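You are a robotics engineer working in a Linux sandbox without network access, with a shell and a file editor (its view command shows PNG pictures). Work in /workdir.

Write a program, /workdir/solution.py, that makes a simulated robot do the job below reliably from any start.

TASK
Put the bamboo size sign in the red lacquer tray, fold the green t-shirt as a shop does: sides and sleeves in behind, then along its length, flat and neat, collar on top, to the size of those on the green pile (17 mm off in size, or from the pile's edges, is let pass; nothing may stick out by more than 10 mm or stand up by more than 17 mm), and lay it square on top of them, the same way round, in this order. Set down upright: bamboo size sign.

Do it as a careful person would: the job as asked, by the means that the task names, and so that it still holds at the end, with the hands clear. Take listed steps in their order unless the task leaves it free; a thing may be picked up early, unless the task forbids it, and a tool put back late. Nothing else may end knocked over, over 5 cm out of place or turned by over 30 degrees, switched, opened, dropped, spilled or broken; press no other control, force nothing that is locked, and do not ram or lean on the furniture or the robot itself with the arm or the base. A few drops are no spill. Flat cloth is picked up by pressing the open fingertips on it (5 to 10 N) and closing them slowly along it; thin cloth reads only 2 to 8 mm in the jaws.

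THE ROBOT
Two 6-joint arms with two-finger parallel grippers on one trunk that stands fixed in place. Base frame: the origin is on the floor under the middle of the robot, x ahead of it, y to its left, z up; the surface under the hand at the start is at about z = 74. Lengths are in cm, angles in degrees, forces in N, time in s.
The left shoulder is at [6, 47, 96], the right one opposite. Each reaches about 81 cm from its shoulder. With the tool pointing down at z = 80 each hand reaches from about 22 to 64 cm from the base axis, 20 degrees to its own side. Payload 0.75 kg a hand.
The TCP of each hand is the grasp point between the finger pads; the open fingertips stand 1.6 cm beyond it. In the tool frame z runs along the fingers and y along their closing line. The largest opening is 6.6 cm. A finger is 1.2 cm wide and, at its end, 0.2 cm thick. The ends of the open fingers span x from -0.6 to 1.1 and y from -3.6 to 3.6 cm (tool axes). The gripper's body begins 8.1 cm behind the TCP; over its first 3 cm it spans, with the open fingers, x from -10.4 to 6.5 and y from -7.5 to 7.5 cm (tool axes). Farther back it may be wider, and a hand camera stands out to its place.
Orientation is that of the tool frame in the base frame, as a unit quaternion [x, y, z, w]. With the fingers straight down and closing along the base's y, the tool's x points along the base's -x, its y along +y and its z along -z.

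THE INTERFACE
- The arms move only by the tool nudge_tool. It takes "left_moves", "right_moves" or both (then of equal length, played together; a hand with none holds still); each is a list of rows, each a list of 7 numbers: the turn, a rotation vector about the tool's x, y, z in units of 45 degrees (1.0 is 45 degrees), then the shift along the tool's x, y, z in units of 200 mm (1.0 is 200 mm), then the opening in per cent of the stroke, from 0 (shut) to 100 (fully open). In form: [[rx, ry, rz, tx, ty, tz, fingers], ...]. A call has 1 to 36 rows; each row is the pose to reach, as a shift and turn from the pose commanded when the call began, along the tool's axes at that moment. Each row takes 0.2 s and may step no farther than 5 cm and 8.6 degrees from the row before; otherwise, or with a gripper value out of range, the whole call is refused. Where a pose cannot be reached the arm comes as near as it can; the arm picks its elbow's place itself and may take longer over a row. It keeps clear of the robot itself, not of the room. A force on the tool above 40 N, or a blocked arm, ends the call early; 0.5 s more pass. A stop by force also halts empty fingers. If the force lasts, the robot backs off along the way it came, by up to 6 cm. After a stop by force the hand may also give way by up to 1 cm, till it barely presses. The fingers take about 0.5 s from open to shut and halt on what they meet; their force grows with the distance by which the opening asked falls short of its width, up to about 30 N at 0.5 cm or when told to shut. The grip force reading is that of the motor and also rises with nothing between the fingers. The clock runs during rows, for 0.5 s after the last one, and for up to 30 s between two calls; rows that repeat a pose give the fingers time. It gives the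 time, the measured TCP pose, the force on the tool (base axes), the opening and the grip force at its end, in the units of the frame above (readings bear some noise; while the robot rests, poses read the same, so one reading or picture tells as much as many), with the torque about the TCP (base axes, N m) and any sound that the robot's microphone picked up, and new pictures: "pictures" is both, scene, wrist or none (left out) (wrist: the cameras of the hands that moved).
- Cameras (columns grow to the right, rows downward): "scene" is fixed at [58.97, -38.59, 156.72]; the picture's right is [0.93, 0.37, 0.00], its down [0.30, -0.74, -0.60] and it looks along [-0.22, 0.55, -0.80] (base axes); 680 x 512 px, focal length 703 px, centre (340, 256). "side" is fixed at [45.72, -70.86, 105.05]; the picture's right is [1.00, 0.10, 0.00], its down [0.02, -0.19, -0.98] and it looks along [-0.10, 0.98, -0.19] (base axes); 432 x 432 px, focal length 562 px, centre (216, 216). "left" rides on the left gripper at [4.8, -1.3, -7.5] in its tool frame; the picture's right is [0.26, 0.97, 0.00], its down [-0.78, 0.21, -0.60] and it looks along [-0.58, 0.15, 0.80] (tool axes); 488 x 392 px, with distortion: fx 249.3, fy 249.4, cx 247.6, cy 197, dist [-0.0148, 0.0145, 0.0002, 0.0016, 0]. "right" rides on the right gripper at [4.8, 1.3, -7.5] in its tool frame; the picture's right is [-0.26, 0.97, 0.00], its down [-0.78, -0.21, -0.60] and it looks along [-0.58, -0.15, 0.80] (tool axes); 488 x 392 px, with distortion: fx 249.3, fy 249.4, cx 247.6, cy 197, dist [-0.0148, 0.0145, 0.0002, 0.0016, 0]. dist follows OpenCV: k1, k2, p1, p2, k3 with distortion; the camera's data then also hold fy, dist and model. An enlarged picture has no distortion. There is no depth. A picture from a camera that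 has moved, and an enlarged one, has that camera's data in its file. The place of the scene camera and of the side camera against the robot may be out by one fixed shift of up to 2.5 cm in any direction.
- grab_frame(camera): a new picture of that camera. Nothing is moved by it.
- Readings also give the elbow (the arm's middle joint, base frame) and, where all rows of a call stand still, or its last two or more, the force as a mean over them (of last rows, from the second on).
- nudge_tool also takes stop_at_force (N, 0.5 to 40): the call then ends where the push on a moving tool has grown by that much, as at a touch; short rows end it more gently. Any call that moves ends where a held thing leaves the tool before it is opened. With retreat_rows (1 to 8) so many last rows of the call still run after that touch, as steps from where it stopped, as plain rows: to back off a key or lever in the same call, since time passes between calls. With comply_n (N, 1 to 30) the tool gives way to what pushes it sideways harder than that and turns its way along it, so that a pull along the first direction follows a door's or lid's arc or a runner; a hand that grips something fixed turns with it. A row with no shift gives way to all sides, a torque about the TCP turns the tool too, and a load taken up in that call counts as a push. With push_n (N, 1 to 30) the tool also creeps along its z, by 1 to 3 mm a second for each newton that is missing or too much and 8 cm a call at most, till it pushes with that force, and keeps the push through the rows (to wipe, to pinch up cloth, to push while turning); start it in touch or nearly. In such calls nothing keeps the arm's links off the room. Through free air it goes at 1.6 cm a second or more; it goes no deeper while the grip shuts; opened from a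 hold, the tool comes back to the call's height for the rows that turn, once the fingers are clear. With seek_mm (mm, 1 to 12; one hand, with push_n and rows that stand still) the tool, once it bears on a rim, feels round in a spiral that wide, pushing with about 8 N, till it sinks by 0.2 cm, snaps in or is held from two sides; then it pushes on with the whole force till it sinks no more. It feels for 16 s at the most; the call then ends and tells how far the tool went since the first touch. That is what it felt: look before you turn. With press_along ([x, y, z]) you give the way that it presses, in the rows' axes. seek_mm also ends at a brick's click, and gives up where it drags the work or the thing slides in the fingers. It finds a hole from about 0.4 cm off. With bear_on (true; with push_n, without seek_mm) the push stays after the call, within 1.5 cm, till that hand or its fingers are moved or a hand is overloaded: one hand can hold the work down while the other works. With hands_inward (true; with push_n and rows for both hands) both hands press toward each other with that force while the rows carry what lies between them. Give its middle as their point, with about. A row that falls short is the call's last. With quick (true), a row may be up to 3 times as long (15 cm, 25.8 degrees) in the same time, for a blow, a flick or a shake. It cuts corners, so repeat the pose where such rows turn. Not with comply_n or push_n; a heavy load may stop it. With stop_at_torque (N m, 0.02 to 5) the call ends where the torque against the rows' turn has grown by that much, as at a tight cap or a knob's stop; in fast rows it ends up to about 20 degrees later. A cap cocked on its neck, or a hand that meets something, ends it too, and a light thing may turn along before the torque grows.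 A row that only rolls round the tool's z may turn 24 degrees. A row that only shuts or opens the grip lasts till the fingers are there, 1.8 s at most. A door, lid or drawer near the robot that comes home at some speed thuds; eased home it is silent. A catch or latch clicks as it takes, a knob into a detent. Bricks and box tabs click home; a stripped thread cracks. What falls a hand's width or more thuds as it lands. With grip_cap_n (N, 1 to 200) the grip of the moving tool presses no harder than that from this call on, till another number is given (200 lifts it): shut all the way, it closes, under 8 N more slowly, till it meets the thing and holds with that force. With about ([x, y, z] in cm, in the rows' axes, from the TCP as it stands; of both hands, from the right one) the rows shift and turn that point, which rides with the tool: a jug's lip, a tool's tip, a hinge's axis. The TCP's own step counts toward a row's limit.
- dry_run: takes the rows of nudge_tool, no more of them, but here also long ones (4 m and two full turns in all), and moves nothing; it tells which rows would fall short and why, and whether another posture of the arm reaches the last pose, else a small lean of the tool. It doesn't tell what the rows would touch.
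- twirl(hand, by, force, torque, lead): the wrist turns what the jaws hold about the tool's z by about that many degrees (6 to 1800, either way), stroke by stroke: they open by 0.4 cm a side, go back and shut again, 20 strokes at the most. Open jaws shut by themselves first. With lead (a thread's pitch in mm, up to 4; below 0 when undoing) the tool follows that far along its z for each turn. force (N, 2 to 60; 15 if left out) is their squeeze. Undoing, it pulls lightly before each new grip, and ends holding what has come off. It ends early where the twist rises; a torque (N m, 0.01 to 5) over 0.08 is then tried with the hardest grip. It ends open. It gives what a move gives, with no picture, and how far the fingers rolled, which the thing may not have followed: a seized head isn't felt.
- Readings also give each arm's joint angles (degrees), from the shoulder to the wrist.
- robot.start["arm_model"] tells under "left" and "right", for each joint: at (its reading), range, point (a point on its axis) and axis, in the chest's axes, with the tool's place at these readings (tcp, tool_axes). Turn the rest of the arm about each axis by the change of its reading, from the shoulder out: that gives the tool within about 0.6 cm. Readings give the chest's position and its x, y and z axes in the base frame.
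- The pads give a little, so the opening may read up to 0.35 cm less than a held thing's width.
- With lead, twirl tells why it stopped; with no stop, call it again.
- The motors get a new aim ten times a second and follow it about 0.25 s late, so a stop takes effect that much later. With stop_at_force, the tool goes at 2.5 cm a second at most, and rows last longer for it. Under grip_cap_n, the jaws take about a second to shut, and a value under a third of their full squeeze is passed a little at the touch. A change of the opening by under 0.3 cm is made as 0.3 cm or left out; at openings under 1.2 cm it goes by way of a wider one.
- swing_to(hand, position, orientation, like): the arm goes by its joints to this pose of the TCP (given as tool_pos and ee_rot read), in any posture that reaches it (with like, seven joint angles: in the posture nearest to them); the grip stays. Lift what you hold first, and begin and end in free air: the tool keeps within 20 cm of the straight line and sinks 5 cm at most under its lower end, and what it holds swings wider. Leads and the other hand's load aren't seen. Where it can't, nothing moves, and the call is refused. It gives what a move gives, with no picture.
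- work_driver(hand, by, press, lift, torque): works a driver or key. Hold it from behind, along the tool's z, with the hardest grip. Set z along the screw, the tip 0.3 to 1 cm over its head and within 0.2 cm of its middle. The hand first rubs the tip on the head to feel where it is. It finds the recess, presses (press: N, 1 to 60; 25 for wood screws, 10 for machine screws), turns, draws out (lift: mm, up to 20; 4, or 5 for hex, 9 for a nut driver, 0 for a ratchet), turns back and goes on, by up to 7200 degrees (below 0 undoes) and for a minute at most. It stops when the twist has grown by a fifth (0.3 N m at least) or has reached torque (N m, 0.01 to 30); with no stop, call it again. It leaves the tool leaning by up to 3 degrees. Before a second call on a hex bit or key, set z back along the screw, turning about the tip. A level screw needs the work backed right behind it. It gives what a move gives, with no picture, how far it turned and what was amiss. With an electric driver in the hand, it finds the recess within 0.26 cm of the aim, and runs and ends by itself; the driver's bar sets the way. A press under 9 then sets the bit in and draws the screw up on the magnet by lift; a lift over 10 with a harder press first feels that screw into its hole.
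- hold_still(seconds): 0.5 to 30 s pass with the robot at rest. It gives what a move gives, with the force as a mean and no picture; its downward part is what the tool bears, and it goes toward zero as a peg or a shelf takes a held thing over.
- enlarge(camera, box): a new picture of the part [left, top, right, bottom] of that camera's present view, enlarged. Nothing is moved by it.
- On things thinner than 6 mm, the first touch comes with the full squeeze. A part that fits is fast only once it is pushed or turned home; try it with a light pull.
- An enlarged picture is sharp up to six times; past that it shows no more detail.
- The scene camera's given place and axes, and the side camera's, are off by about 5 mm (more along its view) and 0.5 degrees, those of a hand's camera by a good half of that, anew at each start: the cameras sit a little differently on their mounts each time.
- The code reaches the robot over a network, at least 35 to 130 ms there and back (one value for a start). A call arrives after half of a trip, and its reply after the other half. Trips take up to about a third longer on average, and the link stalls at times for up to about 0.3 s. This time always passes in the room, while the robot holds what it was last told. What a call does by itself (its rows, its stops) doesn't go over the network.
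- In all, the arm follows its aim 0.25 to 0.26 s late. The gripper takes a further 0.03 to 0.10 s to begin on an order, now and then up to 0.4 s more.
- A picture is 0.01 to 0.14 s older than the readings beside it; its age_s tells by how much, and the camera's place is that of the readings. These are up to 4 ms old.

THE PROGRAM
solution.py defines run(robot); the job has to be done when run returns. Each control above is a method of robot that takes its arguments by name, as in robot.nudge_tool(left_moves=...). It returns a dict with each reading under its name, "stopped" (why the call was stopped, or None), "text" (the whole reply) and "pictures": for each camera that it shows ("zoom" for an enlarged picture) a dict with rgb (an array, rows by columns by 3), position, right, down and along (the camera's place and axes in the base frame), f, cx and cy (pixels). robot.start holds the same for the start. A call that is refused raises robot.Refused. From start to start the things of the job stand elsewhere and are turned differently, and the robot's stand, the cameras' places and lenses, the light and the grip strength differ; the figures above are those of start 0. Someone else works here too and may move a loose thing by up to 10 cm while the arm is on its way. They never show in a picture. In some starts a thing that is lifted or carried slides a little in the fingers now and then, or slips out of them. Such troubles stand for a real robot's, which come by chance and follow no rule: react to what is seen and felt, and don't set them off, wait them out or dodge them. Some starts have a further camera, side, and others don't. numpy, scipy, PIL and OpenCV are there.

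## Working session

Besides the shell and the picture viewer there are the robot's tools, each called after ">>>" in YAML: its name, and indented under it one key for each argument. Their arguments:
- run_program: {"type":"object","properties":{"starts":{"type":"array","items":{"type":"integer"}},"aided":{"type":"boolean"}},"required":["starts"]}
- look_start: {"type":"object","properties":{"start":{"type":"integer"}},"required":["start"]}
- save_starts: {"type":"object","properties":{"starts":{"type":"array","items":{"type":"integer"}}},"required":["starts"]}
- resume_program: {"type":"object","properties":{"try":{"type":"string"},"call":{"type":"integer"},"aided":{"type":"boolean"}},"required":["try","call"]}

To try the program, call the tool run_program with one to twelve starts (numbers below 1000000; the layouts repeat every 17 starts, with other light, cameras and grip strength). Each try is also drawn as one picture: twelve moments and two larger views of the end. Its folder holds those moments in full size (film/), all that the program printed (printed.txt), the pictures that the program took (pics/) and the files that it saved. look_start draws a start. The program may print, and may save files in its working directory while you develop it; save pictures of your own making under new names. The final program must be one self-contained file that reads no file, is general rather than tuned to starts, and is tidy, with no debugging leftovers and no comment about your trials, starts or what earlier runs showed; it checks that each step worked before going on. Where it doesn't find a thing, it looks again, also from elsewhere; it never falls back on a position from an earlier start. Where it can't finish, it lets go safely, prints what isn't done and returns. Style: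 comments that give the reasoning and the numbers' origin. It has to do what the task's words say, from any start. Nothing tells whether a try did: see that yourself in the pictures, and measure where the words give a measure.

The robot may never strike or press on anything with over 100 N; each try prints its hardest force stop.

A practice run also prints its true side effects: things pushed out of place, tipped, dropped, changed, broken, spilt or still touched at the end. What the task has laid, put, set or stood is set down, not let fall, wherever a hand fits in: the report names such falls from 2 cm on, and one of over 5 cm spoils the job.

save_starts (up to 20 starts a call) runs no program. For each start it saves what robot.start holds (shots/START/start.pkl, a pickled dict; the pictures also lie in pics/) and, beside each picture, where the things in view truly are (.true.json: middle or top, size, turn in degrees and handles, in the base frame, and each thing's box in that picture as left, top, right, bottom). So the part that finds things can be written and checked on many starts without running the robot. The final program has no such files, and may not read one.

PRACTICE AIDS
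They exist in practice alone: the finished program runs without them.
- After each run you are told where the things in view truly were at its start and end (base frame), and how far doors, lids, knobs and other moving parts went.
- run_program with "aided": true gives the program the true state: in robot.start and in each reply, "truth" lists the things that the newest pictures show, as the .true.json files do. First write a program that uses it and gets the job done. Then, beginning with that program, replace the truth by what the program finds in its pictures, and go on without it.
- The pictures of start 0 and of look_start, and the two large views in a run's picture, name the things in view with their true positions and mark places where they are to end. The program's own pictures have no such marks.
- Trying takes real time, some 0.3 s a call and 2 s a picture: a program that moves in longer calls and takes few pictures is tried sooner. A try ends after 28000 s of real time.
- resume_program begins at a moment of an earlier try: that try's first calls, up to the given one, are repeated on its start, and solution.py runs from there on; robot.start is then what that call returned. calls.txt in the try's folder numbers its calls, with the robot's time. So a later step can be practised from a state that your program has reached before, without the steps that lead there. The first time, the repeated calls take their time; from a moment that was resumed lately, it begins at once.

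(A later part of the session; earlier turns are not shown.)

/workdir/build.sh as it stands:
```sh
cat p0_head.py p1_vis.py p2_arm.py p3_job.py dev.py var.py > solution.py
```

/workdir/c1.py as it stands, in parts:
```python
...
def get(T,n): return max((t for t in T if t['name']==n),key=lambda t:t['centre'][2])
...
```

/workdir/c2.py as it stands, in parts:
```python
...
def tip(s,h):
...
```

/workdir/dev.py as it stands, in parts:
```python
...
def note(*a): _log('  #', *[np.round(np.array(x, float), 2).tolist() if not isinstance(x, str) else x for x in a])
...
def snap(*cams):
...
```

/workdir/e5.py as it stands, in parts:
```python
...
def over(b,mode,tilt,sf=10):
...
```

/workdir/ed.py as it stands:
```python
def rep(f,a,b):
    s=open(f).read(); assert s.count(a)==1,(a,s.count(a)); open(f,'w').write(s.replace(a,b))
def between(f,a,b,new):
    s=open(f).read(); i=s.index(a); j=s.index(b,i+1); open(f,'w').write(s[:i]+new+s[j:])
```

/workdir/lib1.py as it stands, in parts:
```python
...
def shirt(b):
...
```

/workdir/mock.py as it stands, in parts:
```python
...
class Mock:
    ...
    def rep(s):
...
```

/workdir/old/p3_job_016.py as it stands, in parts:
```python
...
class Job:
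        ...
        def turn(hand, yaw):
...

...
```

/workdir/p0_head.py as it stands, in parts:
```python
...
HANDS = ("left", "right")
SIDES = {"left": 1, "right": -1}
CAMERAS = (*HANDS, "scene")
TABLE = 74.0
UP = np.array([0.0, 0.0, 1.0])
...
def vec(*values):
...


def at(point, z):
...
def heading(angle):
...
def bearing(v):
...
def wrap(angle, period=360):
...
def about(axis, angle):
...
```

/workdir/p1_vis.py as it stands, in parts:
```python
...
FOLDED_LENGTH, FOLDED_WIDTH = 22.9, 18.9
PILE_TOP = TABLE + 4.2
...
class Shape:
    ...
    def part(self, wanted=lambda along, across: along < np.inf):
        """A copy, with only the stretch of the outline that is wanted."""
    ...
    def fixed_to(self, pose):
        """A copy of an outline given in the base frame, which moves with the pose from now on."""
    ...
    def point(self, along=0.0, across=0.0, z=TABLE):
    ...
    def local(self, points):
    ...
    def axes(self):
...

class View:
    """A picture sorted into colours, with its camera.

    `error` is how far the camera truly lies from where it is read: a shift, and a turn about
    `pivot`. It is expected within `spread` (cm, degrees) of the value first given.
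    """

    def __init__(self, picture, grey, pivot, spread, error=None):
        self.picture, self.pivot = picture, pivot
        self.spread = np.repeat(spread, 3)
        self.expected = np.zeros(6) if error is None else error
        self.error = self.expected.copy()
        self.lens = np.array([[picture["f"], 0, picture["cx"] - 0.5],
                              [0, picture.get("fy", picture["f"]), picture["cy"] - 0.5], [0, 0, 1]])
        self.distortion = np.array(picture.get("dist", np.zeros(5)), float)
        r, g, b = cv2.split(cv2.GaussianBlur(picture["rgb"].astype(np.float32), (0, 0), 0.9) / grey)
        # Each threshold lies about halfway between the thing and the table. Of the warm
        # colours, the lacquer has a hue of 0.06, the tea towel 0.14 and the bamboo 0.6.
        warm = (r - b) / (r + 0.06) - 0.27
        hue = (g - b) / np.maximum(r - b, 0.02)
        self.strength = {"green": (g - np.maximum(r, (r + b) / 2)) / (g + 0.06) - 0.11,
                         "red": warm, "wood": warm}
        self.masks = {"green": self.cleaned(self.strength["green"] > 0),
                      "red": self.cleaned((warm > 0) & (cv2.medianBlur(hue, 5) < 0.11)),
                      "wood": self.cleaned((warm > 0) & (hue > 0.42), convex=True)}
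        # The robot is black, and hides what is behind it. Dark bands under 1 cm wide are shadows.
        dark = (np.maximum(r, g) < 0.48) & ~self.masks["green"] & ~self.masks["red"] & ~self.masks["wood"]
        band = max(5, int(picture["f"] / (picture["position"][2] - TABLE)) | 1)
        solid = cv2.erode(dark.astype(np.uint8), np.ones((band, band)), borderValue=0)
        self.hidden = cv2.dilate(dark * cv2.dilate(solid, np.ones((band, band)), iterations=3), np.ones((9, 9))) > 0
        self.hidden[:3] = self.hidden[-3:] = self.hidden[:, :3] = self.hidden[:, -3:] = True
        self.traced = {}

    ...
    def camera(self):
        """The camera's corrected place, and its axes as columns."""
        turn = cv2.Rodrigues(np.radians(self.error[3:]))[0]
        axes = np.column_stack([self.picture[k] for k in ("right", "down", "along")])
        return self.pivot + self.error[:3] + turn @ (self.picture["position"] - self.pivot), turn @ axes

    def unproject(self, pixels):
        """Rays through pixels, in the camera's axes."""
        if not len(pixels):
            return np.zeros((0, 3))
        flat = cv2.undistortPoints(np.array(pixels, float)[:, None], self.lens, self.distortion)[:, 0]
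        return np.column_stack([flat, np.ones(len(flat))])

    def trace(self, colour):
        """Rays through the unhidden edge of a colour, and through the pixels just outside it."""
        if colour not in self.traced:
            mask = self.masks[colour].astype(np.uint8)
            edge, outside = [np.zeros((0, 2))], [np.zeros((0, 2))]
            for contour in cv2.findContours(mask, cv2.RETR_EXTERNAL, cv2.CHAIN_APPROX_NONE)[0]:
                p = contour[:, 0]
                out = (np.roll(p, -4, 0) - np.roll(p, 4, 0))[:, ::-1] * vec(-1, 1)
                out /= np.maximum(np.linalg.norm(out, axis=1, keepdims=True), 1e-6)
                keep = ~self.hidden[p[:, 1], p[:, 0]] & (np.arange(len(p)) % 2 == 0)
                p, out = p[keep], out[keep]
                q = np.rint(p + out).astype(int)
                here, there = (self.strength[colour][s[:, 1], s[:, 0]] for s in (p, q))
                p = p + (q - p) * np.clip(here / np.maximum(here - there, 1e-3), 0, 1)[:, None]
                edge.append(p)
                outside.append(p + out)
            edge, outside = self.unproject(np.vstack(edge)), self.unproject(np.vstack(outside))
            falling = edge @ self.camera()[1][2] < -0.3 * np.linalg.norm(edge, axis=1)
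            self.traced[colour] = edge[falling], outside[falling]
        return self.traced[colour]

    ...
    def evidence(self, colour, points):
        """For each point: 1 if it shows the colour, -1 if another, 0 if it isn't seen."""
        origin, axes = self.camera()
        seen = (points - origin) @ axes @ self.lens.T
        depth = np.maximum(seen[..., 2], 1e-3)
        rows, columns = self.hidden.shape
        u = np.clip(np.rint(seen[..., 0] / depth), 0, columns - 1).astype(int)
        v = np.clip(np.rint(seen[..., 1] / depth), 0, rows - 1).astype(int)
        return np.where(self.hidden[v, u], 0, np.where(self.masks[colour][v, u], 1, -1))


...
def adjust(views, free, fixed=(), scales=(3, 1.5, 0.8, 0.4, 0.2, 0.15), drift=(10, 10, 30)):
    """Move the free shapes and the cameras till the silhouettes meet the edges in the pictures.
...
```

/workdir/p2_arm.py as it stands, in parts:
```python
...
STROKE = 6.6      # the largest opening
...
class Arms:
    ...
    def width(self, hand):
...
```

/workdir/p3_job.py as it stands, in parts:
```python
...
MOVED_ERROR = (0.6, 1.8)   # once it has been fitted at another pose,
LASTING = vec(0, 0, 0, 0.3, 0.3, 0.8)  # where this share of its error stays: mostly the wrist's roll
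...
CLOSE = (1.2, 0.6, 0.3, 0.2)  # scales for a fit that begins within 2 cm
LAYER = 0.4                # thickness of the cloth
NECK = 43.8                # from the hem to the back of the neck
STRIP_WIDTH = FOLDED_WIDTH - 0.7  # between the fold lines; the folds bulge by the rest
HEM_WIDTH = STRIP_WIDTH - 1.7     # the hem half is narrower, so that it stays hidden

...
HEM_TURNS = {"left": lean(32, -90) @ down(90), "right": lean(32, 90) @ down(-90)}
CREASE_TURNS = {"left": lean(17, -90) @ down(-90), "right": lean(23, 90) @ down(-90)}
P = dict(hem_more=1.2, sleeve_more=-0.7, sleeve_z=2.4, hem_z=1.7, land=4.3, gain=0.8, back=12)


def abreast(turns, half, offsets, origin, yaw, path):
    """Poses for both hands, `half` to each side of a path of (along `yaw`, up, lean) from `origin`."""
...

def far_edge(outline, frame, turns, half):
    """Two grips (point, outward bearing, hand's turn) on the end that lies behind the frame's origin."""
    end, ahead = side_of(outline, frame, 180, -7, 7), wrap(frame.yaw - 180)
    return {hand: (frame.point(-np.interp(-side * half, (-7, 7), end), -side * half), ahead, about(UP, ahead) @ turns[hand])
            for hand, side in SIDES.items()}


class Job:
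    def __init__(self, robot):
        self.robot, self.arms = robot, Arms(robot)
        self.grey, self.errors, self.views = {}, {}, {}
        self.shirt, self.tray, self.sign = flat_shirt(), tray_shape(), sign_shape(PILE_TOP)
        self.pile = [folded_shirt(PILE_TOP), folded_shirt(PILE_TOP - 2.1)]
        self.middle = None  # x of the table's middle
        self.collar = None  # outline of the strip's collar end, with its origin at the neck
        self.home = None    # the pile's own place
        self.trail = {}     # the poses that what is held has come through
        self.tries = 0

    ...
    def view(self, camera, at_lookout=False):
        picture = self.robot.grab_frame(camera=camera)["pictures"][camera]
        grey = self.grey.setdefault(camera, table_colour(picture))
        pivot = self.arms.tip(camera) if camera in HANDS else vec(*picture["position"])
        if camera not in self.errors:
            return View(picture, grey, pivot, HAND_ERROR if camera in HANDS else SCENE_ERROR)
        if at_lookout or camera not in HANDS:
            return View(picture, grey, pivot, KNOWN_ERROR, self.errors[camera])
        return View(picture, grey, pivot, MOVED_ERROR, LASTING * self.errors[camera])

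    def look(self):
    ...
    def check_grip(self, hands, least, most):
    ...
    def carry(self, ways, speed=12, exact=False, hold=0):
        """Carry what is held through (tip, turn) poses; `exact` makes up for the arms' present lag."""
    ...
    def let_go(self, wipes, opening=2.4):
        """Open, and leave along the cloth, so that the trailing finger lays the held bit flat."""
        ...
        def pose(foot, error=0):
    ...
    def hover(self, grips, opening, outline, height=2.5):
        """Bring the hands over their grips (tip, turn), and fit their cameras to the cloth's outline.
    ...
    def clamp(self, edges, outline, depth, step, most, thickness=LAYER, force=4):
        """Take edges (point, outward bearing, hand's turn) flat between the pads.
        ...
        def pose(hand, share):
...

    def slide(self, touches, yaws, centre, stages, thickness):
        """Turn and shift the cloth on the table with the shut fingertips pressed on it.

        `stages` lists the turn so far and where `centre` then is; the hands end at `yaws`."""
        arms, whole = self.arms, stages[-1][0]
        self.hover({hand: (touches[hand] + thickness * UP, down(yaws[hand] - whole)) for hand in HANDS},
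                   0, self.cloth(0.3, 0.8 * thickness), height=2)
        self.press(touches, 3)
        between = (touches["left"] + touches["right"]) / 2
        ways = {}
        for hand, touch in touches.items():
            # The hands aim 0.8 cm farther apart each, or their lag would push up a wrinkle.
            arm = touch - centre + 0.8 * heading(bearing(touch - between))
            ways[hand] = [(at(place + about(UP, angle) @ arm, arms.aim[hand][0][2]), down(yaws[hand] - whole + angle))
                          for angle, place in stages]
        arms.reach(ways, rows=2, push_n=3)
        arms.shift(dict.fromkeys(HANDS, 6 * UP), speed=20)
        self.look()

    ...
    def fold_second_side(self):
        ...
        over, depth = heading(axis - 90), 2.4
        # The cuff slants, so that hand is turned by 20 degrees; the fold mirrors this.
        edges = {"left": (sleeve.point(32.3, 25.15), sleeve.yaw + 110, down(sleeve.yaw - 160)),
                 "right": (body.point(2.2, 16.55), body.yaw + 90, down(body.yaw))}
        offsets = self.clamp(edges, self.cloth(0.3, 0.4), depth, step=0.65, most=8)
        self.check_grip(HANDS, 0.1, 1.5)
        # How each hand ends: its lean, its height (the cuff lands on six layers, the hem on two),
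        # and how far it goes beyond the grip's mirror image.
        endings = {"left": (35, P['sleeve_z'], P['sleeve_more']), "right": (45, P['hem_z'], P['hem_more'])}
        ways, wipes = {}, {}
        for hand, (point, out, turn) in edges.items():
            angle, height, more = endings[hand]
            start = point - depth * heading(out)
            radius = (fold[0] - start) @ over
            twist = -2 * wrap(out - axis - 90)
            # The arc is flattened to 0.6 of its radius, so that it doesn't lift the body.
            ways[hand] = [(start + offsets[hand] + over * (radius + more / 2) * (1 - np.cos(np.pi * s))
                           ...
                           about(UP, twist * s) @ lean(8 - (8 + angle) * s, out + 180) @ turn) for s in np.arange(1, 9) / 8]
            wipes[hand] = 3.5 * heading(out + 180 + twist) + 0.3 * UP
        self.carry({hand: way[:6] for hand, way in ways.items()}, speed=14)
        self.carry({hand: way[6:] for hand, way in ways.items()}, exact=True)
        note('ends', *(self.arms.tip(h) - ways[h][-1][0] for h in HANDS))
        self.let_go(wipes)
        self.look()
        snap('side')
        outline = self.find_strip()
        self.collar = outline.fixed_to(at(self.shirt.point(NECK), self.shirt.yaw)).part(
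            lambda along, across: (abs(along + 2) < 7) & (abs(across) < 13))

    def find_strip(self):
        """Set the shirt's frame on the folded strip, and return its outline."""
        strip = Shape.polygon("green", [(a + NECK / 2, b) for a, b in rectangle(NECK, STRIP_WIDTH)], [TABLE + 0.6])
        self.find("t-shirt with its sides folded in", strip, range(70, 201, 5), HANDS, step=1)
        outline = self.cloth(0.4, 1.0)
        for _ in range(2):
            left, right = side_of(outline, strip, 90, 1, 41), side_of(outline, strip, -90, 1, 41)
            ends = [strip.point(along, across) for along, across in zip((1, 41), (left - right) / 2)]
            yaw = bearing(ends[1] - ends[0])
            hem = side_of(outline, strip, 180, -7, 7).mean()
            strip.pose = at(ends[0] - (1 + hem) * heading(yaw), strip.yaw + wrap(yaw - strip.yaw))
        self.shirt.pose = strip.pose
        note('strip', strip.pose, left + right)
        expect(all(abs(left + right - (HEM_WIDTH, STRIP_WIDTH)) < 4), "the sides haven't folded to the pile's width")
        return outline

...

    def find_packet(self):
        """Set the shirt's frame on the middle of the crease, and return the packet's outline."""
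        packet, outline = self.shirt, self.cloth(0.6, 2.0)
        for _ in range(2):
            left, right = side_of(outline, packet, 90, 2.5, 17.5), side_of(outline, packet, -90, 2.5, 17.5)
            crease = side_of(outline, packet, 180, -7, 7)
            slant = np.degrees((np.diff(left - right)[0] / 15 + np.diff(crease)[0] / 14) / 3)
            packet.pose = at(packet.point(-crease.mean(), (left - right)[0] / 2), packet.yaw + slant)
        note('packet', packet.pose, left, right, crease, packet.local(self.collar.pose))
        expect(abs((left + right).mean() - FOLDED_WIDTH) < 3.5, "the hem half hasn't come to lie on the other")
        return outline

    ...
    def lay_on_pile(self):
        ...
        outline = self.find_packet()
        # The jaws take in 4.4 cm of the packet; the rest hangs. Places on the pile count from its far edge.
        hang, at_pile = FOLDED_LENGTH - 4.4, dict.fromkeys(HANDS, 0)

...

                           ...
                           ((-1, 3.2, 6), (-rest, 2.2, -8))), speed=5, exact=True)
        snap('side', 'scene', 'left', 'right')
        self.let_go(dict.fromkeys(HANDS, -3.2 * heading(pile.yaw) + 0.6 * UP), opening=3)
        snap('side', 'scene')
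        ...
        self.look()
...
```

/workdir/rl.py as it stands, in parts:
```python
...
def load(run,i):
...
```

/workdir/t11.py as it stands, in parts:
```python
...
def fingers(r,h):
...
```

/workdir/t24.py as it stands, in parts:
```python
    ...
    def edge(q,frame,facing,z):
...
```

```bash
cd /workdir && cat > e8.py <<'E'
from ed import *
f='p3_job.py'
rep(f,"STRIP_WIDTH = FOLDED_WIDTH - 0.7  # between","STRIP_WIDTH = FOLDED_WIDTH - 0.5  # between")
rep(f,"HEM_WIDTH = STRIP_WIDTH - 1.7 ","HEM_WIDTH = STRIP_WIDTH - 1.9 ")
rep(f,"P = dict(hem_more=1.2, sleeve_more=-0.7, sleeve_z=2.4, hem_z=1.7, land=4.3, gain=0.8, back=12)\n","P = dict()\n")
rep(f,"""{"left": (35, P['sleeve_z'], P['sleeve_more']), "right": (45, P['hem_z'], P['hem_more'])}""","""{"left": (35, 2.4, -0.7), "right": (45, 1.7, 1.2)}""")
between(f,"def far_edge(","class Job:","")
rep(f,"        self.shirt, self.tray, self.sign = flat","        self.mounts = {}    # how far each hand camera sits from its given place, in the tool's axes\n        self.shirt, self.tray, self.sign = flat")
rep(f,"""        return View(picture, grey, pivot, MOVED_ERROR, LASTING * self.errors[camera])
""","""        turn = self.arms.pose(camera)[1]
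        if camera not in self.mounts and self.arms.width(camera) < 0.1:
            self.mounts[camera] = mount_error(picture, SIDES[camera], pivot, turn)
            note('mount', camera, self.mounts[camera])
        picture = {**picture, "position": picture["position"] + turn @ self.mounts.get(camera, np.zeros(3))}
        return View(picture, grey, pivot, MOVED_ERROR, LASTING * self.errors[camera])
""")
rep(f,"""    def slide(self, touches""",'''    def clamp_far_end(self, outline, turns, half, depth, **options):
        """Clamp the end at which the shirt's frame lies, squarely and `half` to each side. Returns the
        hands' offsets, and the shifts that make up for misplaced grips once that end is turned over."""
        frame, ahead = self.shirt, wrap(self.shirt.yaw - 180)
        offsets = self.clamp({hand: (frame.point(0, -side * half), ahead, about(UP, ahead) @ turns[hand])
                              for hand, side in SIDES.items()}, outline, depth, **options)
        grips = {hand: frame.local(self.arms.tip(hand) - offsets[hand]) for hand in HANDS}
        note('grips', *grips.values())
        aside = (grips["left"][1] + grips["right"][1]) / 2
        return offsets, {hand: vec(grips[hand][0] - depth, -aside, 0) for hand in HANDS}

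    def slide(self, touches''')
between(f,"        self.collar = outline.fixed_to(","    def find_strip","""        # The neck lies 1.1 cm nearer to the hem than on the flat shirt.
        self.collar = outline.fixed_to(at(self.shirt.point(NECK - 1.1), self.shirt.yaw)).part(
            lambda along, across: (abs(along + 1) < 7) & (abs(across) < 13))

""")
between(f,"        outline = self.find_strip()\n        offsets = self.clamp(far_edge","    def find_packet",'''        offsets, misplaced = self.clamp_far_end(self.find_strip(), HEM_TURNS, half, depth=3, step=0.4, most=15, thickness=2 * LAYER)
        self.check_grip(HANDS, 0.15, 2)

        def along(*path):
            return abreast(HEM_TURNS, half + 0.3, offsets, collar.point(), wrap(collar.yaw - 180), path)

        # The collar hangs over the table's edge. Lifting the hem away from the robot draws the
        # neck to x = 27.5; 40 cm of cloth lie between it and the hands.
        slack = strip.point()[0] - 27.5
        collar.pose = at(strip.point(slack), strip.yaw)
        self.carry(along((slack - 1.5, 5, 2), (30, 12.5, 11)))
        self.carry(along((32.6, 16, 15)), exact=True)
        pulled_to = np.mean([arms.tip(hand) - offsets[hand] for hand in HANDS], 0)
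        self.carry(along((26, 19, 12), (20.5, 20.3, 12), (15.5, 16.3, 6)), hold=2)
        # The strip may have swung on the way. Before the crease forms, see where the collar is.
        views = [self.view(camera) for camera in CAMERAS]
        seen = adjust(views, [collar], self.pile, (2, *CLOSE), drift=(1.5, 2, 2.5))[0]
        note('collar', seen, collar.pose, bearing(collar.point() - pulled_to) % 360, views[0].error, views[1].error, *offsets.values())
        collar.pose[2] = bearing(collar.point() - pulled_to) % 360
        offsets = {hand: misplaced[hand] - at(views[0].error + views[1].error, 0) / 2 for hand in HANDS}
        self.carry(along((13.9, 16, 9), (8.3, 12, 8), (5.9, 6.5, 5)), exact=True)
        snap('left', 'right', 'scene')
        self.carry(along((4.7, 3.0, 3)), speed=6, exact=True)
        self.let_go(dict.fromkeys(HANDS, 2.8 * heading(collar.yaw) + 1.0 * UP))
        strip.pose = at(collar.point(-21.3), collar.yaw)
        self.look()
        snap('side')
        self.find_packet()

''')
between(f,"        # The jaws take in 4.4 cm","        snap('side', 'scene', 'left', 'right')\n",'''        hang, at_pile = FOLDED_LENGTH - depth, dict.fromkeys(HANDS, 0)

        def over_pile(*path):  # counted from the pile's far edge
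            return abreast(CREASE_TURNS, half + 0.2, at_pile, pile.point(FOLDED_LENGTH / 2, 0, PILE_TOP), pile.yaw, path)

        # The packet will hide the pile, so the empty hands first see how they stand to it.
        at_pile = self.hover({hand: way[0] for hand, way in over_pile((-hang, 2, 0)).items()}, STROKE, outline)
        at_packet, misplaced = self.clamp_far_end(outline, CREASE_TURNS, half, depth, step=1.3, most=28,
                                                  thickness=12 * LAYER, force=5)
        # Both halves together read 0.7 to 1 cm; the upper one alone would let the packet fall open.
        self.check_grip(HANDS, 0.55 if self.tries < 2 else 0.15, 2.5)
        # The packet comes to lie 0.3 cm and 2 degrees to the left of how it is held.
        at_pile = {hand: at_pile[hand] + misplaced[hand] + vec(0.23 * side, -0.3, 0) for hand, side in SIDES.items()}
        lift = ((-0.5, 4, -20), (-2, 13, -5), (-2, 20, 0), (2, PILE_TOP - TABLE + hang + 4, 0))
        self.carry(abreast(CREASE_TURNS, half + 0.2, at_packet, packet.point(depth), wrap(packet.yaw - 180), lift), speed=10)
        # The packet dips behind the pile. The hands circle the pile's edge at 15 cm, so that it
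        # combs the hem half flat under the rest, and then draw the last 4 cm over it.
        self.carry(over_pile((3.5, hang + 4, 0), (3, hang, 0)), speed=10)
        self.carry(over_pile((2.7, 15.1, 0)), speed=10, exact=True)
        snap('side', 'scene')
        ways = over_pile((-1, 15.3, 0), (-5.5, 14.4, 0), (-10.3, 11, 3), (-13.2, 7, 7))
        # While its upper arm has to rise, friction holds the right hand this much lower.
        ways["right"] = [(tip + rise * UP, turn) for (tip, turn), rise in zip(ways["right"], (1.5, 1.7, 1, 0))]
        self.carry(ways, speed=8, exact=True)
        self.carry(over_pile((4.3 - hang, 3.8, 12)), speed=8, exact=True)
        snap('side', 'scene')
        self.carry(over_pile((3.3 - hang, 3.2, 6), (-hang, 2.2, -8)), speed=5, exact=True)
''')
f='p1_vis.py'
rep(f,'''class View:
    """A picture sorted''','''def lens_of(picture):
    return np.array([[picture["f"], 0, picture["cx"] - 0.5],
                     [0, picture.get("fy", picture["f"]), picture["cy"] - 0.5], [0, 0, 1]])


def axes_of(picture):
    return np.column_stack([picture[axis] for axis in ("right", "down", "along")])


def unproject(picture, pixels):
    """Rays through pixels, in the camera's axes."""
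    if not len(pixels):
        return np.zeros((0, 3))
    distortion = vec(*picture.get("dist", np.zeros(5)))
    flat = cv2.undistortPoints(np.array(pixels, float)[:, None], lens_of(picture), distortion)[:, 0]
    return np.column_stack([flat, np.ones(len(flat))])


def mount_error(picture, side, tip, turn):
    """How far a hand camera sits off its given place, in the tool's axes, from the shut fingers.

    They show as a dark wedge with sides sloping by 0.36 and 0.65, within 30 pixels of (248, 143).
    Its apex is the fingertips' front edge, 0.85 cm along the tool's x."""
    rows, columns = np.mgrid[-12:21, -30:31]
    wedge = np.clip(np.maximum(-0.36 * side * columns, 0.65 * side * columns) - rows, -1, 1)
    left, top = 218 + 3 * side, 118
    window = picture["rgb"][top - 12:top + 71, left - 30:left + 91, 1].astype(np.float32)
    window = np.minimum(window, np.median(window[:25]))  # bright patches behind it don't count
    _, match, _, (u, v) = cv2.minMaxLoc(cv2.matchTemplate(window, wedge.astype(np.float32), cv2.TM_CCOEFF_NORMED))
    if match < 0.9:
        return np.zeros(3)
    ray = turn.T @ axes_of(picture) @ unproject(picture, [(left + u, top + v)])[0]
    origin = turn.T @ (picture["position"] - tip)
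    return vec(0.85, 0, 0) - (origin - ray * origin[2] / ray[2])


class View:
    """A picture sorted''')
between(f,"        self.lens = np.array(","        r, g, b = cv2.split","")
rep(f,'''        axes = np.column_stack([self.picture[k] for k in ("right", "down", "along")])
        return self.pivot + self.error[:3] + turn @ (self.picture["position"] - self.pivot), turn @ axes
''','''        return self.pivot + self.error[:3] + turn @ (self.picture["position"] - self.pivot), turn @ axes_of(self.picture)
''')
between(f,"    def unproject(self, pixels):","    def trace(self","")
rep(f,"self.unproject(np.vstack(edge)), self.unproject(np.vstack(outside))","unproject(self.picture, np.vstack(edge)), unproject(self.picture, np.vstack(outside))")
rep(f,"@ axes @ self.lens.T","@ axes @ lens_of(self.picture).T")
E
cp p1_vis.py old/p1_vis_018.py; python3 e8.py && sh build.sh && python3 mock.py q 0 8 10 2>&1 | tail -30; cat c2.py | head -20; cat > t37.py <<'E'
from rl import *
D=pickle.load(open('shut.pkl','rb')); M=pickle.load(open('apex.pkl','rb'))
for k in list(D)[:6]:
    cam,r=D[k][0]; h=k[2]; print(k,mount_error(cam,SIDES[h],tip(r,h),Rotation.from_quat(r[h+'_ee_rot']).as_matrix()).round(2),M[k][0,:2].round(2))
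E
python3 t37.py
```

```text
0 sim time 174 {'move_sign l wall': 1.3, 'turn_strip l platform': 1.7, 'fold_in_half l table': 1.0, 'fold_in_half l pile': 1.4, 'fold_in_half r table': 1.7, 'lay_on_pile hands': 1.3, 'lay_on_pile l pile': 1.1}
8 sim time 175 {'turn_shirt l platform': 1.1, 'turn_shirt r platform': 1.3, 'fold_second_side l wall': 1.8, 'turn_strip l platform': 1.7, 'fold_in_half l table': 1.2, 'fold_in_half r table': 1.7, 'fetch_pile l platform': 1.8, 'lay_on_pile hands': 1.3}
10 sim time 174 {'fold_in_half l table': 1.3, 'fold_in_half l pile': 0.3, 'fold_in_half r table': 1.7, 'lay_on_pile hands': 1.2, 'lay_on_pile l pile': 0.2, 'lay_on_pile r reach': 0.4}
from c1 import S,truth,get,start
from PIL import Image
import time,sys
exec(open('p0_head.py').read()+open('p1_vis.py').read())
def tip(s,h):
    return np.array(s[h+'_tool_pos'])+1.6*Rotation.from_quat(s[h+'_ee_rot']).as_matrix()[:,2]
def true_shapes(T):
    sh,p1,p0,tr,sg=flat_shirt(),folded_shirt(PILE_TOP),folded_shirt(PILE_TOP-2.1),tray_shape(),sign_shape(PILE_TOP)
    t=get(T,'green t-shirt'); c=np.array(t['own_corners']); O=(c[0]+c[1])/2; sh.pose=vec(O[0],O[1],bearing(np.array(t['neck'])-O))
    F=sorted((t for t in T if t['name']=='folded green t-shirt'),key=lambda t:-t['centre'][2])
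    for s,t in zip((p1,p0),F): s.pose=vec(*t['centre'][:2],t['yaw']+90)
    for s,n in ((tr,'lacquer tray'),(sg,'bamboo size sign')):
        t=get(T,n); s.pose=vec(*t['centre'][:2],t['yaw'])
    return [sh,p1,p0,tr,sg]
def px(v,P):
    o,a=v.camera(); d=(P-o)@a; d=d[d[:,2]>1]
    if not len(d): return np.zeros((0,2))
    d=d[np.abs(d[:,:2]/d[:,2:]).max(1)<1.3]
    if not len(d): return np.zeros((0,2))
    return cv2.projectPoints(d,np.zeros(3),np.zeros(3),v.lens,v.distortion)[0][:,0]
(17, 200, 'left') [-0.01  0.01  0.  ] [ 0.86 -0.01]
(17, 200, 'right') [-0.26 -0.15  0.  ] [1.11 0.15]
(17, 201, 'left') [0.43 0.01 0.  ] [ 0.42 -0.01]
(17, 201, 'right') [ 0.29 -0.22  0.  ] [0.56 0.22]
(17, 202, 'left') [-0.36  0.11  0.  ] [ 1.21 -0.11]
(17, 202, 'right') [-0.2   0.11  0.  ] [ 1.05 -0.11]
```

```bash
cd /workdir && python3 - <<'E'
from ed import *
f='p3_job.py'
rep(f,"        self.mounts = {}    # how far each hand camera sits from its given place, in the tool's axes\n","        self.mounts = dict.fromkeys(HANDS, np.zeros(3))\n")
rep(f,"if camera not in self.mounts and self","if not self.mounts[camera].any() and self")
rep(f,"self.mounts.get(camera, np.zeros(3))","self.mounts[camera]")
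rep('c2.py',"v.lens,v.distortion","lens_of(v.picture),vec(*v.picture.get('dist',np.zeros(5)))")
E
sh build.sh; python3 mock.py q 0; ls runs/018_start306 runs/018_start306/film | head -50; ls runs/018_start306/pics | tail -8; ls runs | grep -v start
```

```text
0 sim time 174 {'move_sign l wall': 1.3, 'turn_strip l platform': 1.7, 'fold_in_half l table': 1.0, 'fold_in_half l pile': 1.4, 'fold_in_half r table': 1.7, 'lay_on_pile hands': 1.3, 'lay_on_pile l pile': 1.1}
runs/018_start306:
calls.txt
film
film.png
log.pkl
log.txt
pics
printed.txt
solution.py

runs/018_start306/film:
00_0s.png
01_18s.png
02_32s.png
03_58s.png
04_73s.png
05_93s.png
06_110s.png
07_128s.png
08_144s.png
09_169s.png
10_183s.png
11_203s.png
195_left.json
195_left.png
196_right.json
196_right.png
197_scene.json
197_scene.png
198_side.json
198_side.png
```

>>> run_program:
  starts: [408,409,410,411,412,413,416,418,420,422,423,424]
  aided: true

```text
start 408: the program ran to its end; ended at 194 s after 173 calls; force stops 0; side effects: none; picture: runs/019_start408/film.png
truly, at the start (base frame, cm): bamboo size sign middle [33.2, 31.3, 80.9], turned -83.0 degrees; red lacquer tray top [64.4, 30.9, 74.5], turned -81.0 degrees; green t-shirt middle [44.7, -6.5, 74.2], its own corners (two of the hem, then the upper outer ends) [[21.9, 10.6, 74.2], [21.2, -22.7, 74.2], [55.7, -32.0, 74.3], [56.7, 18.5, 74.3]], the middle of its top edge [65.0, -6.9, 74.2], 100% lying open; folded green t-shirt middle [33.5, 31.7, 77.1], turned -87.0 degrees; folded green t-shirt middle [34.7, 31.1, 75.0], turned -90.0 degrees; lacquer tray middle [64.4, 30.9, 74.6], turned -81.0 degrees; tea towel middle [37.4, 58.1, 75.4], its own corners [[40.0, 56.5, 74.1], [45.5, 52.7, 74.1], [32.6, 50.9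, 74.1], [26.9, 67.8, 74.7]], 37% lying open
truly, at the end (base frame, cm): bamboo size sign middle [64.6, 31.3, 77.2], turned -70.0 degrees; red lacquer tray top [64.4, 30.9, 74.5], turned -81.0 degrees; green t-shirt middle [31.7, 31.7, 79.3], its own corners (two of the hem, then the upper outer ends) [[42.1, 36.5, 78.9], [40.4, 28.5, 78.7], [33.8, 36.8, 79.2], [37.4, 26.9, 79.6]], the middle of its top edge [43.8, 31.3, 78.3], 29% lying open; folded green t-shirt middle [33.6, 30.7, 77.1], turned -87.0 degrees; folded green t-shirt middle [35.0, 31.0, 75.0], turned -88.0 degrees

start 409: the program ran to its end; ended at 199 s after 172 calls; force stops 0; side effects: none; picture: runs/019_start409/film.png
truly, at the start (base frame, cm): bamboo size sign middle [32.7, 29.7, 80.9], turned -89.0 degrees; red lacquer tray top [58.6, 30.2, 74.5], turned -65.0 degrees; green t-shirt middle [46.5, -10.8, 74.2], its own corners (two of the hem, then the upper outer ends) [[23.5, 6.0, 74.2], [23.2, -27.2, 74.2], [57.8, -36.1, 74.3], [58.2, 14.3, 74.3]], the middle of its top edge [66.8, -11.0, 74.2], 100% lying open; folded green t-shirt middle [33.0, 30.0, 77.1], turned -93.0 degrees; folded green t-shirt middle [34.0, 28.9, 75.0], turned -96.0 degrees; lacquer tray middle [58.6, 30.2, 74.6], turned -65.0 degrees; tea towel middle [37.4, 53.1, 75.4], its own corners [[40.0, 51.5, 74.1], [45.5, 47.7, 74.1], [32.6, 45.9, 74.1], [26.9, 62.8, 74.7]], 37% lying open
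truly, at the end (base frame, cm): bamboo size sign middle [59.1, 30.0, 77.2], turned -65.0 degrees; red lacquer tray top [58.6, 30.2, 74.5], turned -65.0 degrees; green t-shirt middle [32.0, 30.0, 79.4], its own corners (two of the hem, then the upper outer ends) [[41.4, 35.4, 78.7], [40.3, 26.7, 78.6], [34.9, 36.0, 79.4], [38.0, 25.0, 79.8]], the middle of its top edge [44.3, 29.9, 78.3], 29% lying open; folded green t-shirt middle [33.3, 29.4, 77.1], turned -93.0 degrees; folded green t-shirt middle [34.4, 29.0, 75.0], turned -94.0 degrees

start 410: the program ran to its end; ended at 198 s after 172 calls; force stops 0; side effects: none; picture: runs/019_start410/film.png
truly, at the start (base frame, cm): bamboo size sign middle [33.1, 32.9, 80.9], turned -81.0 degrees; red lacquer tray top [63.3, 33.7, 74.5], turned -67.0 degrees; green t-shirt middle [47.5, -6.2, 74.2], its own corners (two of the hem, then the upper outer ends) [[24.6, 10.7, 74.2], [24.2, -22.6, 74.2], [58.7, -31.6, 74.3], [59.2, 18.9, 74.2]], the middle of its top edge [67.8, -6.5, 74.2], 100% lying open; folded green t-shirt middle [33.4, 33.3, 77.1], turned -85.0 degrees; folded green t-shirt middle [34.8, 32.9, 75.0], turned -87.0 degrees; tea towel middle [37.4, 58.1, 75.4], its own corners [[40.0, 56.5, 74.1], [45.5, 52.7, 74.1], [32.6, 50.9, 74.1], [26.9, 67.8, 74.7]], 37% lying open; lacquer tray middle [63.3, 33.7, 74.6], turned -67.0 degrees
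truly, at the end (base frame, cm): bamboo size sign middle [63.9, 33.6, 77.2], turned -66.0 degrees; red lacquer tray top [63.3, 33.7, 74.5], turned -67.0 degrees; green t-shirt middle [31.9, 34.6, 79.4], its own corners (two of the hem, then the upper outer ends) [[42.1, 41.4, 78.8], [41.7, 32.4, 79.4], [32.3, 40.2, 79.2], [39.0, 31.1, 80.5]], the middle of its top edge [43.2, 33.6, 78.6], 28% lying open; folded green t-shirt middle [33.0, 34.4, 77.1], turned -81.0 degrees; folded green t-shirt middle [34.2, 35.1, 75.0], turned -83.0 degrees

start 411: the program ran to its end; ended at 241 s after 199 calls; force stops 0; side effects: none; picture: runs/019_start411/film.png
truly, at the start (base frame, cm): bamboo size sign middle [33.2, 32.7, 80.9], turned -82.0 degrees; red lacquer tray top [57.6, 32.3, 74.5], turned -81.0 degrees; green t-shirt middle [47.0, -6.0, 74.2], its own corners (two of the hem, then the upper outer ends) [[25.9, 13.2, 74.2], [22.1, -19.9, 74.2], [55.6, -32.3, 74.3], [61.2, 17.8, 74.3]], the middle of its top edge [67.2, -8.2, 74.2], 100% lying open; folded green t-shirt middle [33.5, 33.0, 77.1], turned -86.0 degrees; folded green t-shirt middle [34.8, 32.5, 75.0], turned -89.0 degrees; lacquer tray middle [57.6, 32.3, 74.6], turned -81.0 degrees; tea towel middle [37.4, 58.1, 75.4], its own corners [[40.0, 56.5, 74.1], [45.5, 52.7, 74.1], [32.6, 50.9, 74.1], [26.9, 67.8, 74.7]], 37% lying open
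truly, at the end (base frame, cm): bamboo size sign middle [57.8, 32.1, 77.2], turned -87.0 degrees; red lacquer tray top [57.6, 32.3, 74.5], turned -81.0 degrees; green t-shirt middle [32.4, 32.8, 79.5], its own corners (two of the hem, then the upper outer ends) [[42.8, 40.7, 78.6], [37.7, 27.4, 80.4], [35.6, 39.3, 79.7], [37.1, 29.0, 81.0]], the middle of its top edge [43.9, 31.3, 78.3], 27% lying open; folded green t-shirt middle [33.9, 32.5, 77.1], turned -92.0 degrees; folded green t-shirt middle [35.2, 32.1, 75.0], turned -92.0 degrees
Trying again: the jaws haven't got it.

start 412: the program ran to its end; ended at 206 s after 172 calls; force stops 0; side effects: none; picture: runs/019_start412/film.png
truly, at the start (base frame, cm): bamboo size sign middle [33.1, 30.3, 80.9], turned -85.0 degrees; red lacquer tray top [62.0, 31.5, 74.5], turned -59.0 degrees; green t-shirt middle [47.4, -6.9, 74.2], its own corners (two of the hem, then the upper outer ends) [[26.2, 12.2, 74.2], [22.6, -20.9, 74.2], [56.1, -33.2, 74.3], [61.3, 16.9, 74.2]], the middle of its top edge [67.6, -9.1, 74.2], 100% lying open; folded green t-shirt middle [33.4, 30.6, 77.1], turned -89.0 degrees; folded green t-shirt middle [34.5, 29.9, 75.0], turned -91.0 degrees; lacquer tray middle [62.0, 31.5, 74.6], turned -59.0 degrees
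truly, at the end (base frame, cm): bamboo size sign middle [62.0, 31.6, 77.2], turned -57.0 degrees; red lacquer tray top [62.0, 31.5, 74.5], turned -59.0 degrees; green t-shirt middle [31.4, 31.7, 79.4], its own corners (two of the hem, then the upper outer ends) [[43.5, 34.6, 79.2], [42.4, 27.8, 79.6], [32.3, 36.1, 79.1], [34.8, 26.4, 79.7]], the middle of its top edge [42.2, 32.6, 79.8], 27% lying open; folded green t-shirt middle [33.4, 31.1, 77.1], turned -92.0 degrees; folded green t-shirt middle [34.6, 31.0, 75.0], turned -92.0 degrees

start 413: the program ran to its end; ended at 218 s after 172 calls; force stops 0; side effects: none; picture: runs/019_start413/film.png
truly, at the start (base frame, cm): bamboo size sign middle [32.7, 32.5, 80.9], turned -82.0 degrees; red lacquer tray top [59.1, 37.2, 74.5], turned -91.0 degrees; green t-shirt middle [48.6, -7.7, 74.2], its own corners (two of the hem, then the upper outer ends) [[27.1, 11.1, 74.2], [24.0, -22.1, 74.2], [57.7, -33.8, 74.3], [62.4, 16.4, 74.3]], the middle of its top edge [68.8, -9.5, 74.2], 100% lying open; folded green t-shirt middle [33.0, 32.9, 77.1], turned -86.0 degrees; folded green t-shirt middle [34.4, 32.4, 75.0], turned -88.0 degrees; tea towel middle [37.4, 58.1, 75.4], its own corners [[40.0, 56.5, 74.1], [45.5, 52.7, 74.1], [32.6, 50.9, 74.1], [26.9, 67.8, 74.7]], 37% lying open; lacquer tray middle [59.1, 37.2, 74.6], turned -91.0 degrees
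truly, at the end (base frame, cm): bamboo size sign middle [59.3, 37.3, 77.2], turned -92.0 degrees; red lacquer tray top [59.1, 37.2, 74.5], turned -91.0 degrees; green t-shirt middle [31.1, 32.4, 79.5], its own corners (two of the hem, then the upper outer ends) [[41.4, 36.7, 79.2], [39.6, 30.6, 79.0], [32.8, 37.1, 79.1], [38.0, 27.9, 79.7]], the middle of its top edge [42.8, 34.2, 78.3], 27% lying open; folded green t-shirt middle [33.1, 32.6, 77.1], turned -86.0 degrees; folded green t-shirt middle [34.6, 32.8, 75.0], turned -87.0 degrees

start 416: the program ran to its end; ended at 207 s after 172 calls; force stops 0; side effects: ts tee is still touched; picture: runs/019_start416/film.png
truly, at the start (base frame, cm): bamboo size sign middle [28.7, 32.2, 80.9], turned -86.0 degrees; red lacquer tray top [55.6, 29.4, 74.5], turned -85.0 degrees; green t-shirt middle [41.5, -6.7, 74.2], its own corners (two of the hem, then the upper outer ends) [[18.7, 10.4, 74.2], [18.0, -22.9, 74.2], [52.5, -32.2, 74.3], [53.5, 18.3, 74.3]], the middle of its top edge [61.8, -7.1, 74.2], 100% lying open; folded green t-shirt middle [29.1, 32.6, 77.1], turned -90.0 degrees; folded green t-shirt middle [30.1, 31.7, 75.0], turned -92.0 degrees; lacquer tray middle [55.6, 29.4, 74.6], turned -85.0 degrees; tea towel middle [32.4, 58.1, 75.4], its own corners [[35.0, 56.5, 74.1], [40.5, 52.7, 74.1], [27.6, 50.9, 74.1], [21.9, 67.8, 74.7]], 37% lying open
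truly, at the end (base frame, cm): bamboo size sign middle [56.3, 29.8, 77.2], turned -83.0 degrees; red lacquer tray top [55.6, 29.4, 74.5], turned -85.0 degrees; green t-shirt middle [27.8, 31.3, 79.3], its own corners (two of the hem, then the upper outer ends) [[37.7, 33.5, 78.7], [37.1, 26.6, 78.6], [30.1, 38.6, 79.2], [32.5, 26.7, 79.6]], the middle of its top edge [39.1, 29.3, 78.3], 26% lying open; folded green t-shirt middle [29.4, 32.4, 77.1], turned -88.0 degrees; folded green t-shirt middle [30.7, 32.3, 75.0], turned -89.0 degrees

start 418: the program ran to its end; ended at 199 s after 173 calls; force stops 0; side effects: none; picture: runs/019_start418/film.png
truly, at the start (base frame, cm): bamboo size sign middle [37.9, 29.6, 80.9], turned -79.0 degrees; red lacquer tray top [62.3, 30.3, 74.5], turned -81.0 degrees; green t-shirt middle [51.0, -12.2, 74.2], its own corners (two of the hem, then the upper outer ends) [[30.7, 7.8, 74.2], [25.6, -25.1, 74.2], [58.4, -38.8, 74.2], [66.2, 11.0, 74.3]], the middle of its top edge [71.1, -15.3, 74.2], 100% lying open; folded green t-shirt middle [38.1, 29.9, 77.1], turned -83.0 degrees; folded green t-shirt middle [39.5, 29.7, 75.0], turned -86.0 degrees; tea towel middle [42.4, 53.1, 75.4], its own corners [[45.0, 51.5, 74.1], [50.5, 47.7, 74.1], [37.6, 45.9, 74.1], [31.9, 62.8, 74.7]], 37% lying open; lacquer tray middle [62.3, 30.3, 74.6], turned -81.0 degrees
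truly, at the end (base frame, cm): bamboo size sign middle [62.4, 29.9, 77.2], turned -82.0 degrees; red lacquer tray top [62.3, 30.3, 74.5], turned -81.0 degrees; green t-shirt middle [36.3, 28.7, 79.5], its own corners (two of the hem, then the upper outer ends) [[46.4, 34.7, 78.3], [46.2, 27.0, 78.6], [37.5, 34.8, 79.1], [42.0, 24.7, 80.4]], the middle of its top edge [47.8, 28.3, 78.3], 27% lying open; folded green t-shirt middle [37.8, 29.6, 77.1], turned -83.0 degrees; folded green t-shirt middle [39.4, 30.4, 75.0], turned -83.0 degrees

start 420: the program ran to its end; ended at 190 s after 173 calls; force stops 0; side effects: none; picture: runs/019_start420/film.png
truly, at the start (base frame, cm): bamboo size sign middle [38.3, 30.3, 80.9], turned -87.0 degrees; red lacquer tray top [60.5, 34.6, 74.5], turned -98.0 degrees; green t-shirt middle [49.4, -10.7, 74.2], its own corners (two of the hem, then the upper outer ends) [[27.4, 7.4, 74.2], [25.2, -25.8, 74.2], [59.2, -36.7, 74.3], [62.5, 13.7, 74.3]], the middle of its top edge [69.7, -12.1, 74.2], 100% lying open; folded green t-shirt middle [38.7, 30.6, 77.1], turned -91.0 degrees; folded green t-shirt middle [39.7, 29.7, 75.0], turned -93.0 degrees; lacquer tray middle [60.5, 34.6, 74.6], turned -98.0 degrees; tea towel middle [42.4, 53.1, 75.4], its own corners [[45.0, 51.5, 74.1], [50.5, 47.7, 74.1], [37.6, 45.9, 74.1], [31.9, 62.8, 74.7]], 37% lying open
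truly, at the end (base frame, cm): bamboo size sign middle [61.2, 34.4, 77.2], turned -96.0 degrees; red lacquer tray top [60.5, 34.6, 74.5], turned -98.0 degrees; green t-shirt middle [37.4, 30.3, 79.3], its own corners (two of the hem, then the upper outer ends) [[47.7, 35.4, 78.4], [46.6, 28.7, 78.7], [39.9, 35.2, 79.1], [44.3, 26.5, 79.6]], the middle of its top edge [48.9, 28.3, 78.3], 28% lying open; folded green t-shirt middle [39.4, 29.8, 77.1], turned -89.0 degrees; folded green t-shirt middle [40.4, 29.7, 75.0], turned -91.0 degrees

start 422: the program ran to its end; ended at 206 s after 172 calls; force stops 0; side effects: none; picture: runs/019_start422/film.png
truly, at the start (base frame, cm): bamboo size sign middle [32.4, 29.8, 80.9], turned -86.0 degrees; red lacquer tray top [60.6, 32.0, 74.5], turned -56.0 degrees; green t-shirt middle [45.6, -6.8, 74.2], its own corners (two of the hem, then the upper outer ends) [[25.0, 12.9, 74.2], [20.4, -20.0, 74.2], [53.5, -33.4, 74.3], [60.5, 16.6, 74.3]], the middle of its top edge [65.7, -9.6, 74.2], 100% lying open; folded green t-shirt middle [32.7, 30.1, 77.1], turned -89.0 degrees; folded green t-shirt middle [33.8, 29.3, 75.0], turned -92.0 degrees; lacquer tray middle [60.6, 32.0, 74.6], turned -56.0 degrees; tea towel middle [37.4, 58.1, 75.4], its own corners [[40.0, 56.5, 74.1], [45.5, 52.7, 74.1], [32.6, 50.9, 74.1], [26.9, 67.8, 74.7]], 37% lying open
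truly, at the end (base frame, cm): bamboo size sign middle [60.5, 32.1, 77.2], turned -56.0 degrees; red lacquer tray top [60.6, 32.0, 74.5], turned -56.0 degrees; green t-shirt middle [30.5, 30.2, 79.5], its own corners (two of the hem, then the upper outer ends) [[40.6, 32.1, 79.2], [39.6, 26.5, 79.8], [33.4, 35.5, 79.2], [35.4, 25.3, 80.8]], the middle of its top edge [41.9, 29.1, 78.3], 27% lying open; folded green t-shirt middle [33.0, 30.1, 77.1], turned -91.0 degrees; folded green t-shirt middle [34.3, 30.2, 75.0], turned -91.0 degrees

start 423: the program ran to its end; ended at 197 s after 172 calls; force stops 0; side effects: none; picture: runs/019_start423/film.png
truly, at the start (base frame, cm): bamboo size sign middle [33.1, 30.0, 80.9], turned -81.0 degrees; red lacquer tray top [54.7, 31.5, 74.5], turned -90.0 degrees; green t-shirt middle [47.1, -12.0, 74.2], its own corners (two of the hem, then the upper outer ends) [[24.9, 5.9, 74.2], [23.1, -27.4, 74.2], [57.2, -37.9, 74.3], [60.0, 12.5, 74.3]], the middle of its top edge [67.4, -13.2, 74.2], 100% lying open; folded green t-shirt middle [33.4, 30.4, 77.1], turned -85.0 degrees; folded green t-shirt middle [34.8, 30.0, 75.0], turned -87.0 degrees; lacquer tray middle [54.7, 31.5, 74.6], turned -90.0 degrees; tea towel middle [37.4, 53.1, 75.4], its own corners [[40.0, 51.5, 74.1], [45.5, 47.7, 74.1], [32.6, 45.9, 74.1], [26.9, 62.8, 74.7]], 37% lying open
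truly, at the end (base frame, cm): bamboo size sign middle [55.4, 31.8, 77.2], turned -90.0 degrees; red lacquer tray top [54.7, 31.5, 74.5], turned -90.0 degrees; green t-shirt middle [30.6, 30.1, 79.5], its own corners (two of the hem, then the upper outer ends) [[41.5, 31.6, 78.8], [40.0, 25.9, 79.5], [32.5, 34.9, 80.1], [35.3, 25.1, 80.8]], the middle of its top edge [42.0, 29.9, 78.7], 26% lying open; folded green t-shirt middle [33.2, 30.0, 77.1], turned -88.0 degrees; folded green t-shirt middle [34.7, 30.2, 75.0], turned -89.0 degrees

start 424: the program ran to its end; ended at 196 s after 173 calls; force stops 0; side effects: none; picture: runs/019_start424/film.png
truly, at the start (base frame, cm): bamboo size sign middle [38.4, 31.2, 80.9], turned -90.0 degrees; red lacquer tray top [65.3, 29.7, 74.5], turned -93.0 degrees; green t-shirt middle [50.4, -12.1, 74.2], its own corners (two of the hem, then the upper outer ends) [[29.4, 7.2, 74.2], [25.5, -25.9, 74.2], [58.8, -38.5, 74.3], [64.7, 11.6, 74.3]], the middle of its top edge [70.6, -14.4, 74.2], 100% lying open; folded green t-shirt middle [38.7, 31.5, 77.1], turned -94.0 degrees; folded green t-shirt middle [39.7, 30.2, 75.0], turned -96.0 degrees; tea towel middle [42.4, 53.1, 75.4], its own corners [[45.0, 51.5, 74.1], [50.5, 47.7, 74.1], [37.6, 45.9, 74.1], [31.9, 62.8, 74.7]], 37% lying open; lacquer tray middle [65.3, 29.7, 74.6], turned -93.0 degrees
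truly, at the end (base frame, cm): bamboo size sign middle [65.3, 30.0, 77.2], turned -87.0 degrees; red lacquer tray top [65.3, 29.7, 74.5], turned -93.0 degrees; green t-shirt middle [38.0, 31.9, 79.6], its own corners (two of the hem, then the upper outer ends) [[49.7, 37.3, 78.6], [45.4, 27.8, 79.2], [39.9, 36.1, 79.9], [43.9, 27.4, 80.5]], the middle of its top edge [49.8, 31.0, 78.3], 30% lying open; folded green t-shirt middle [39.3, 31.4, 77.1], turned -96.0 degrees; folded green t-shirt middle [40.5, 30.7, 75.0], turned -97.0 degrees
```

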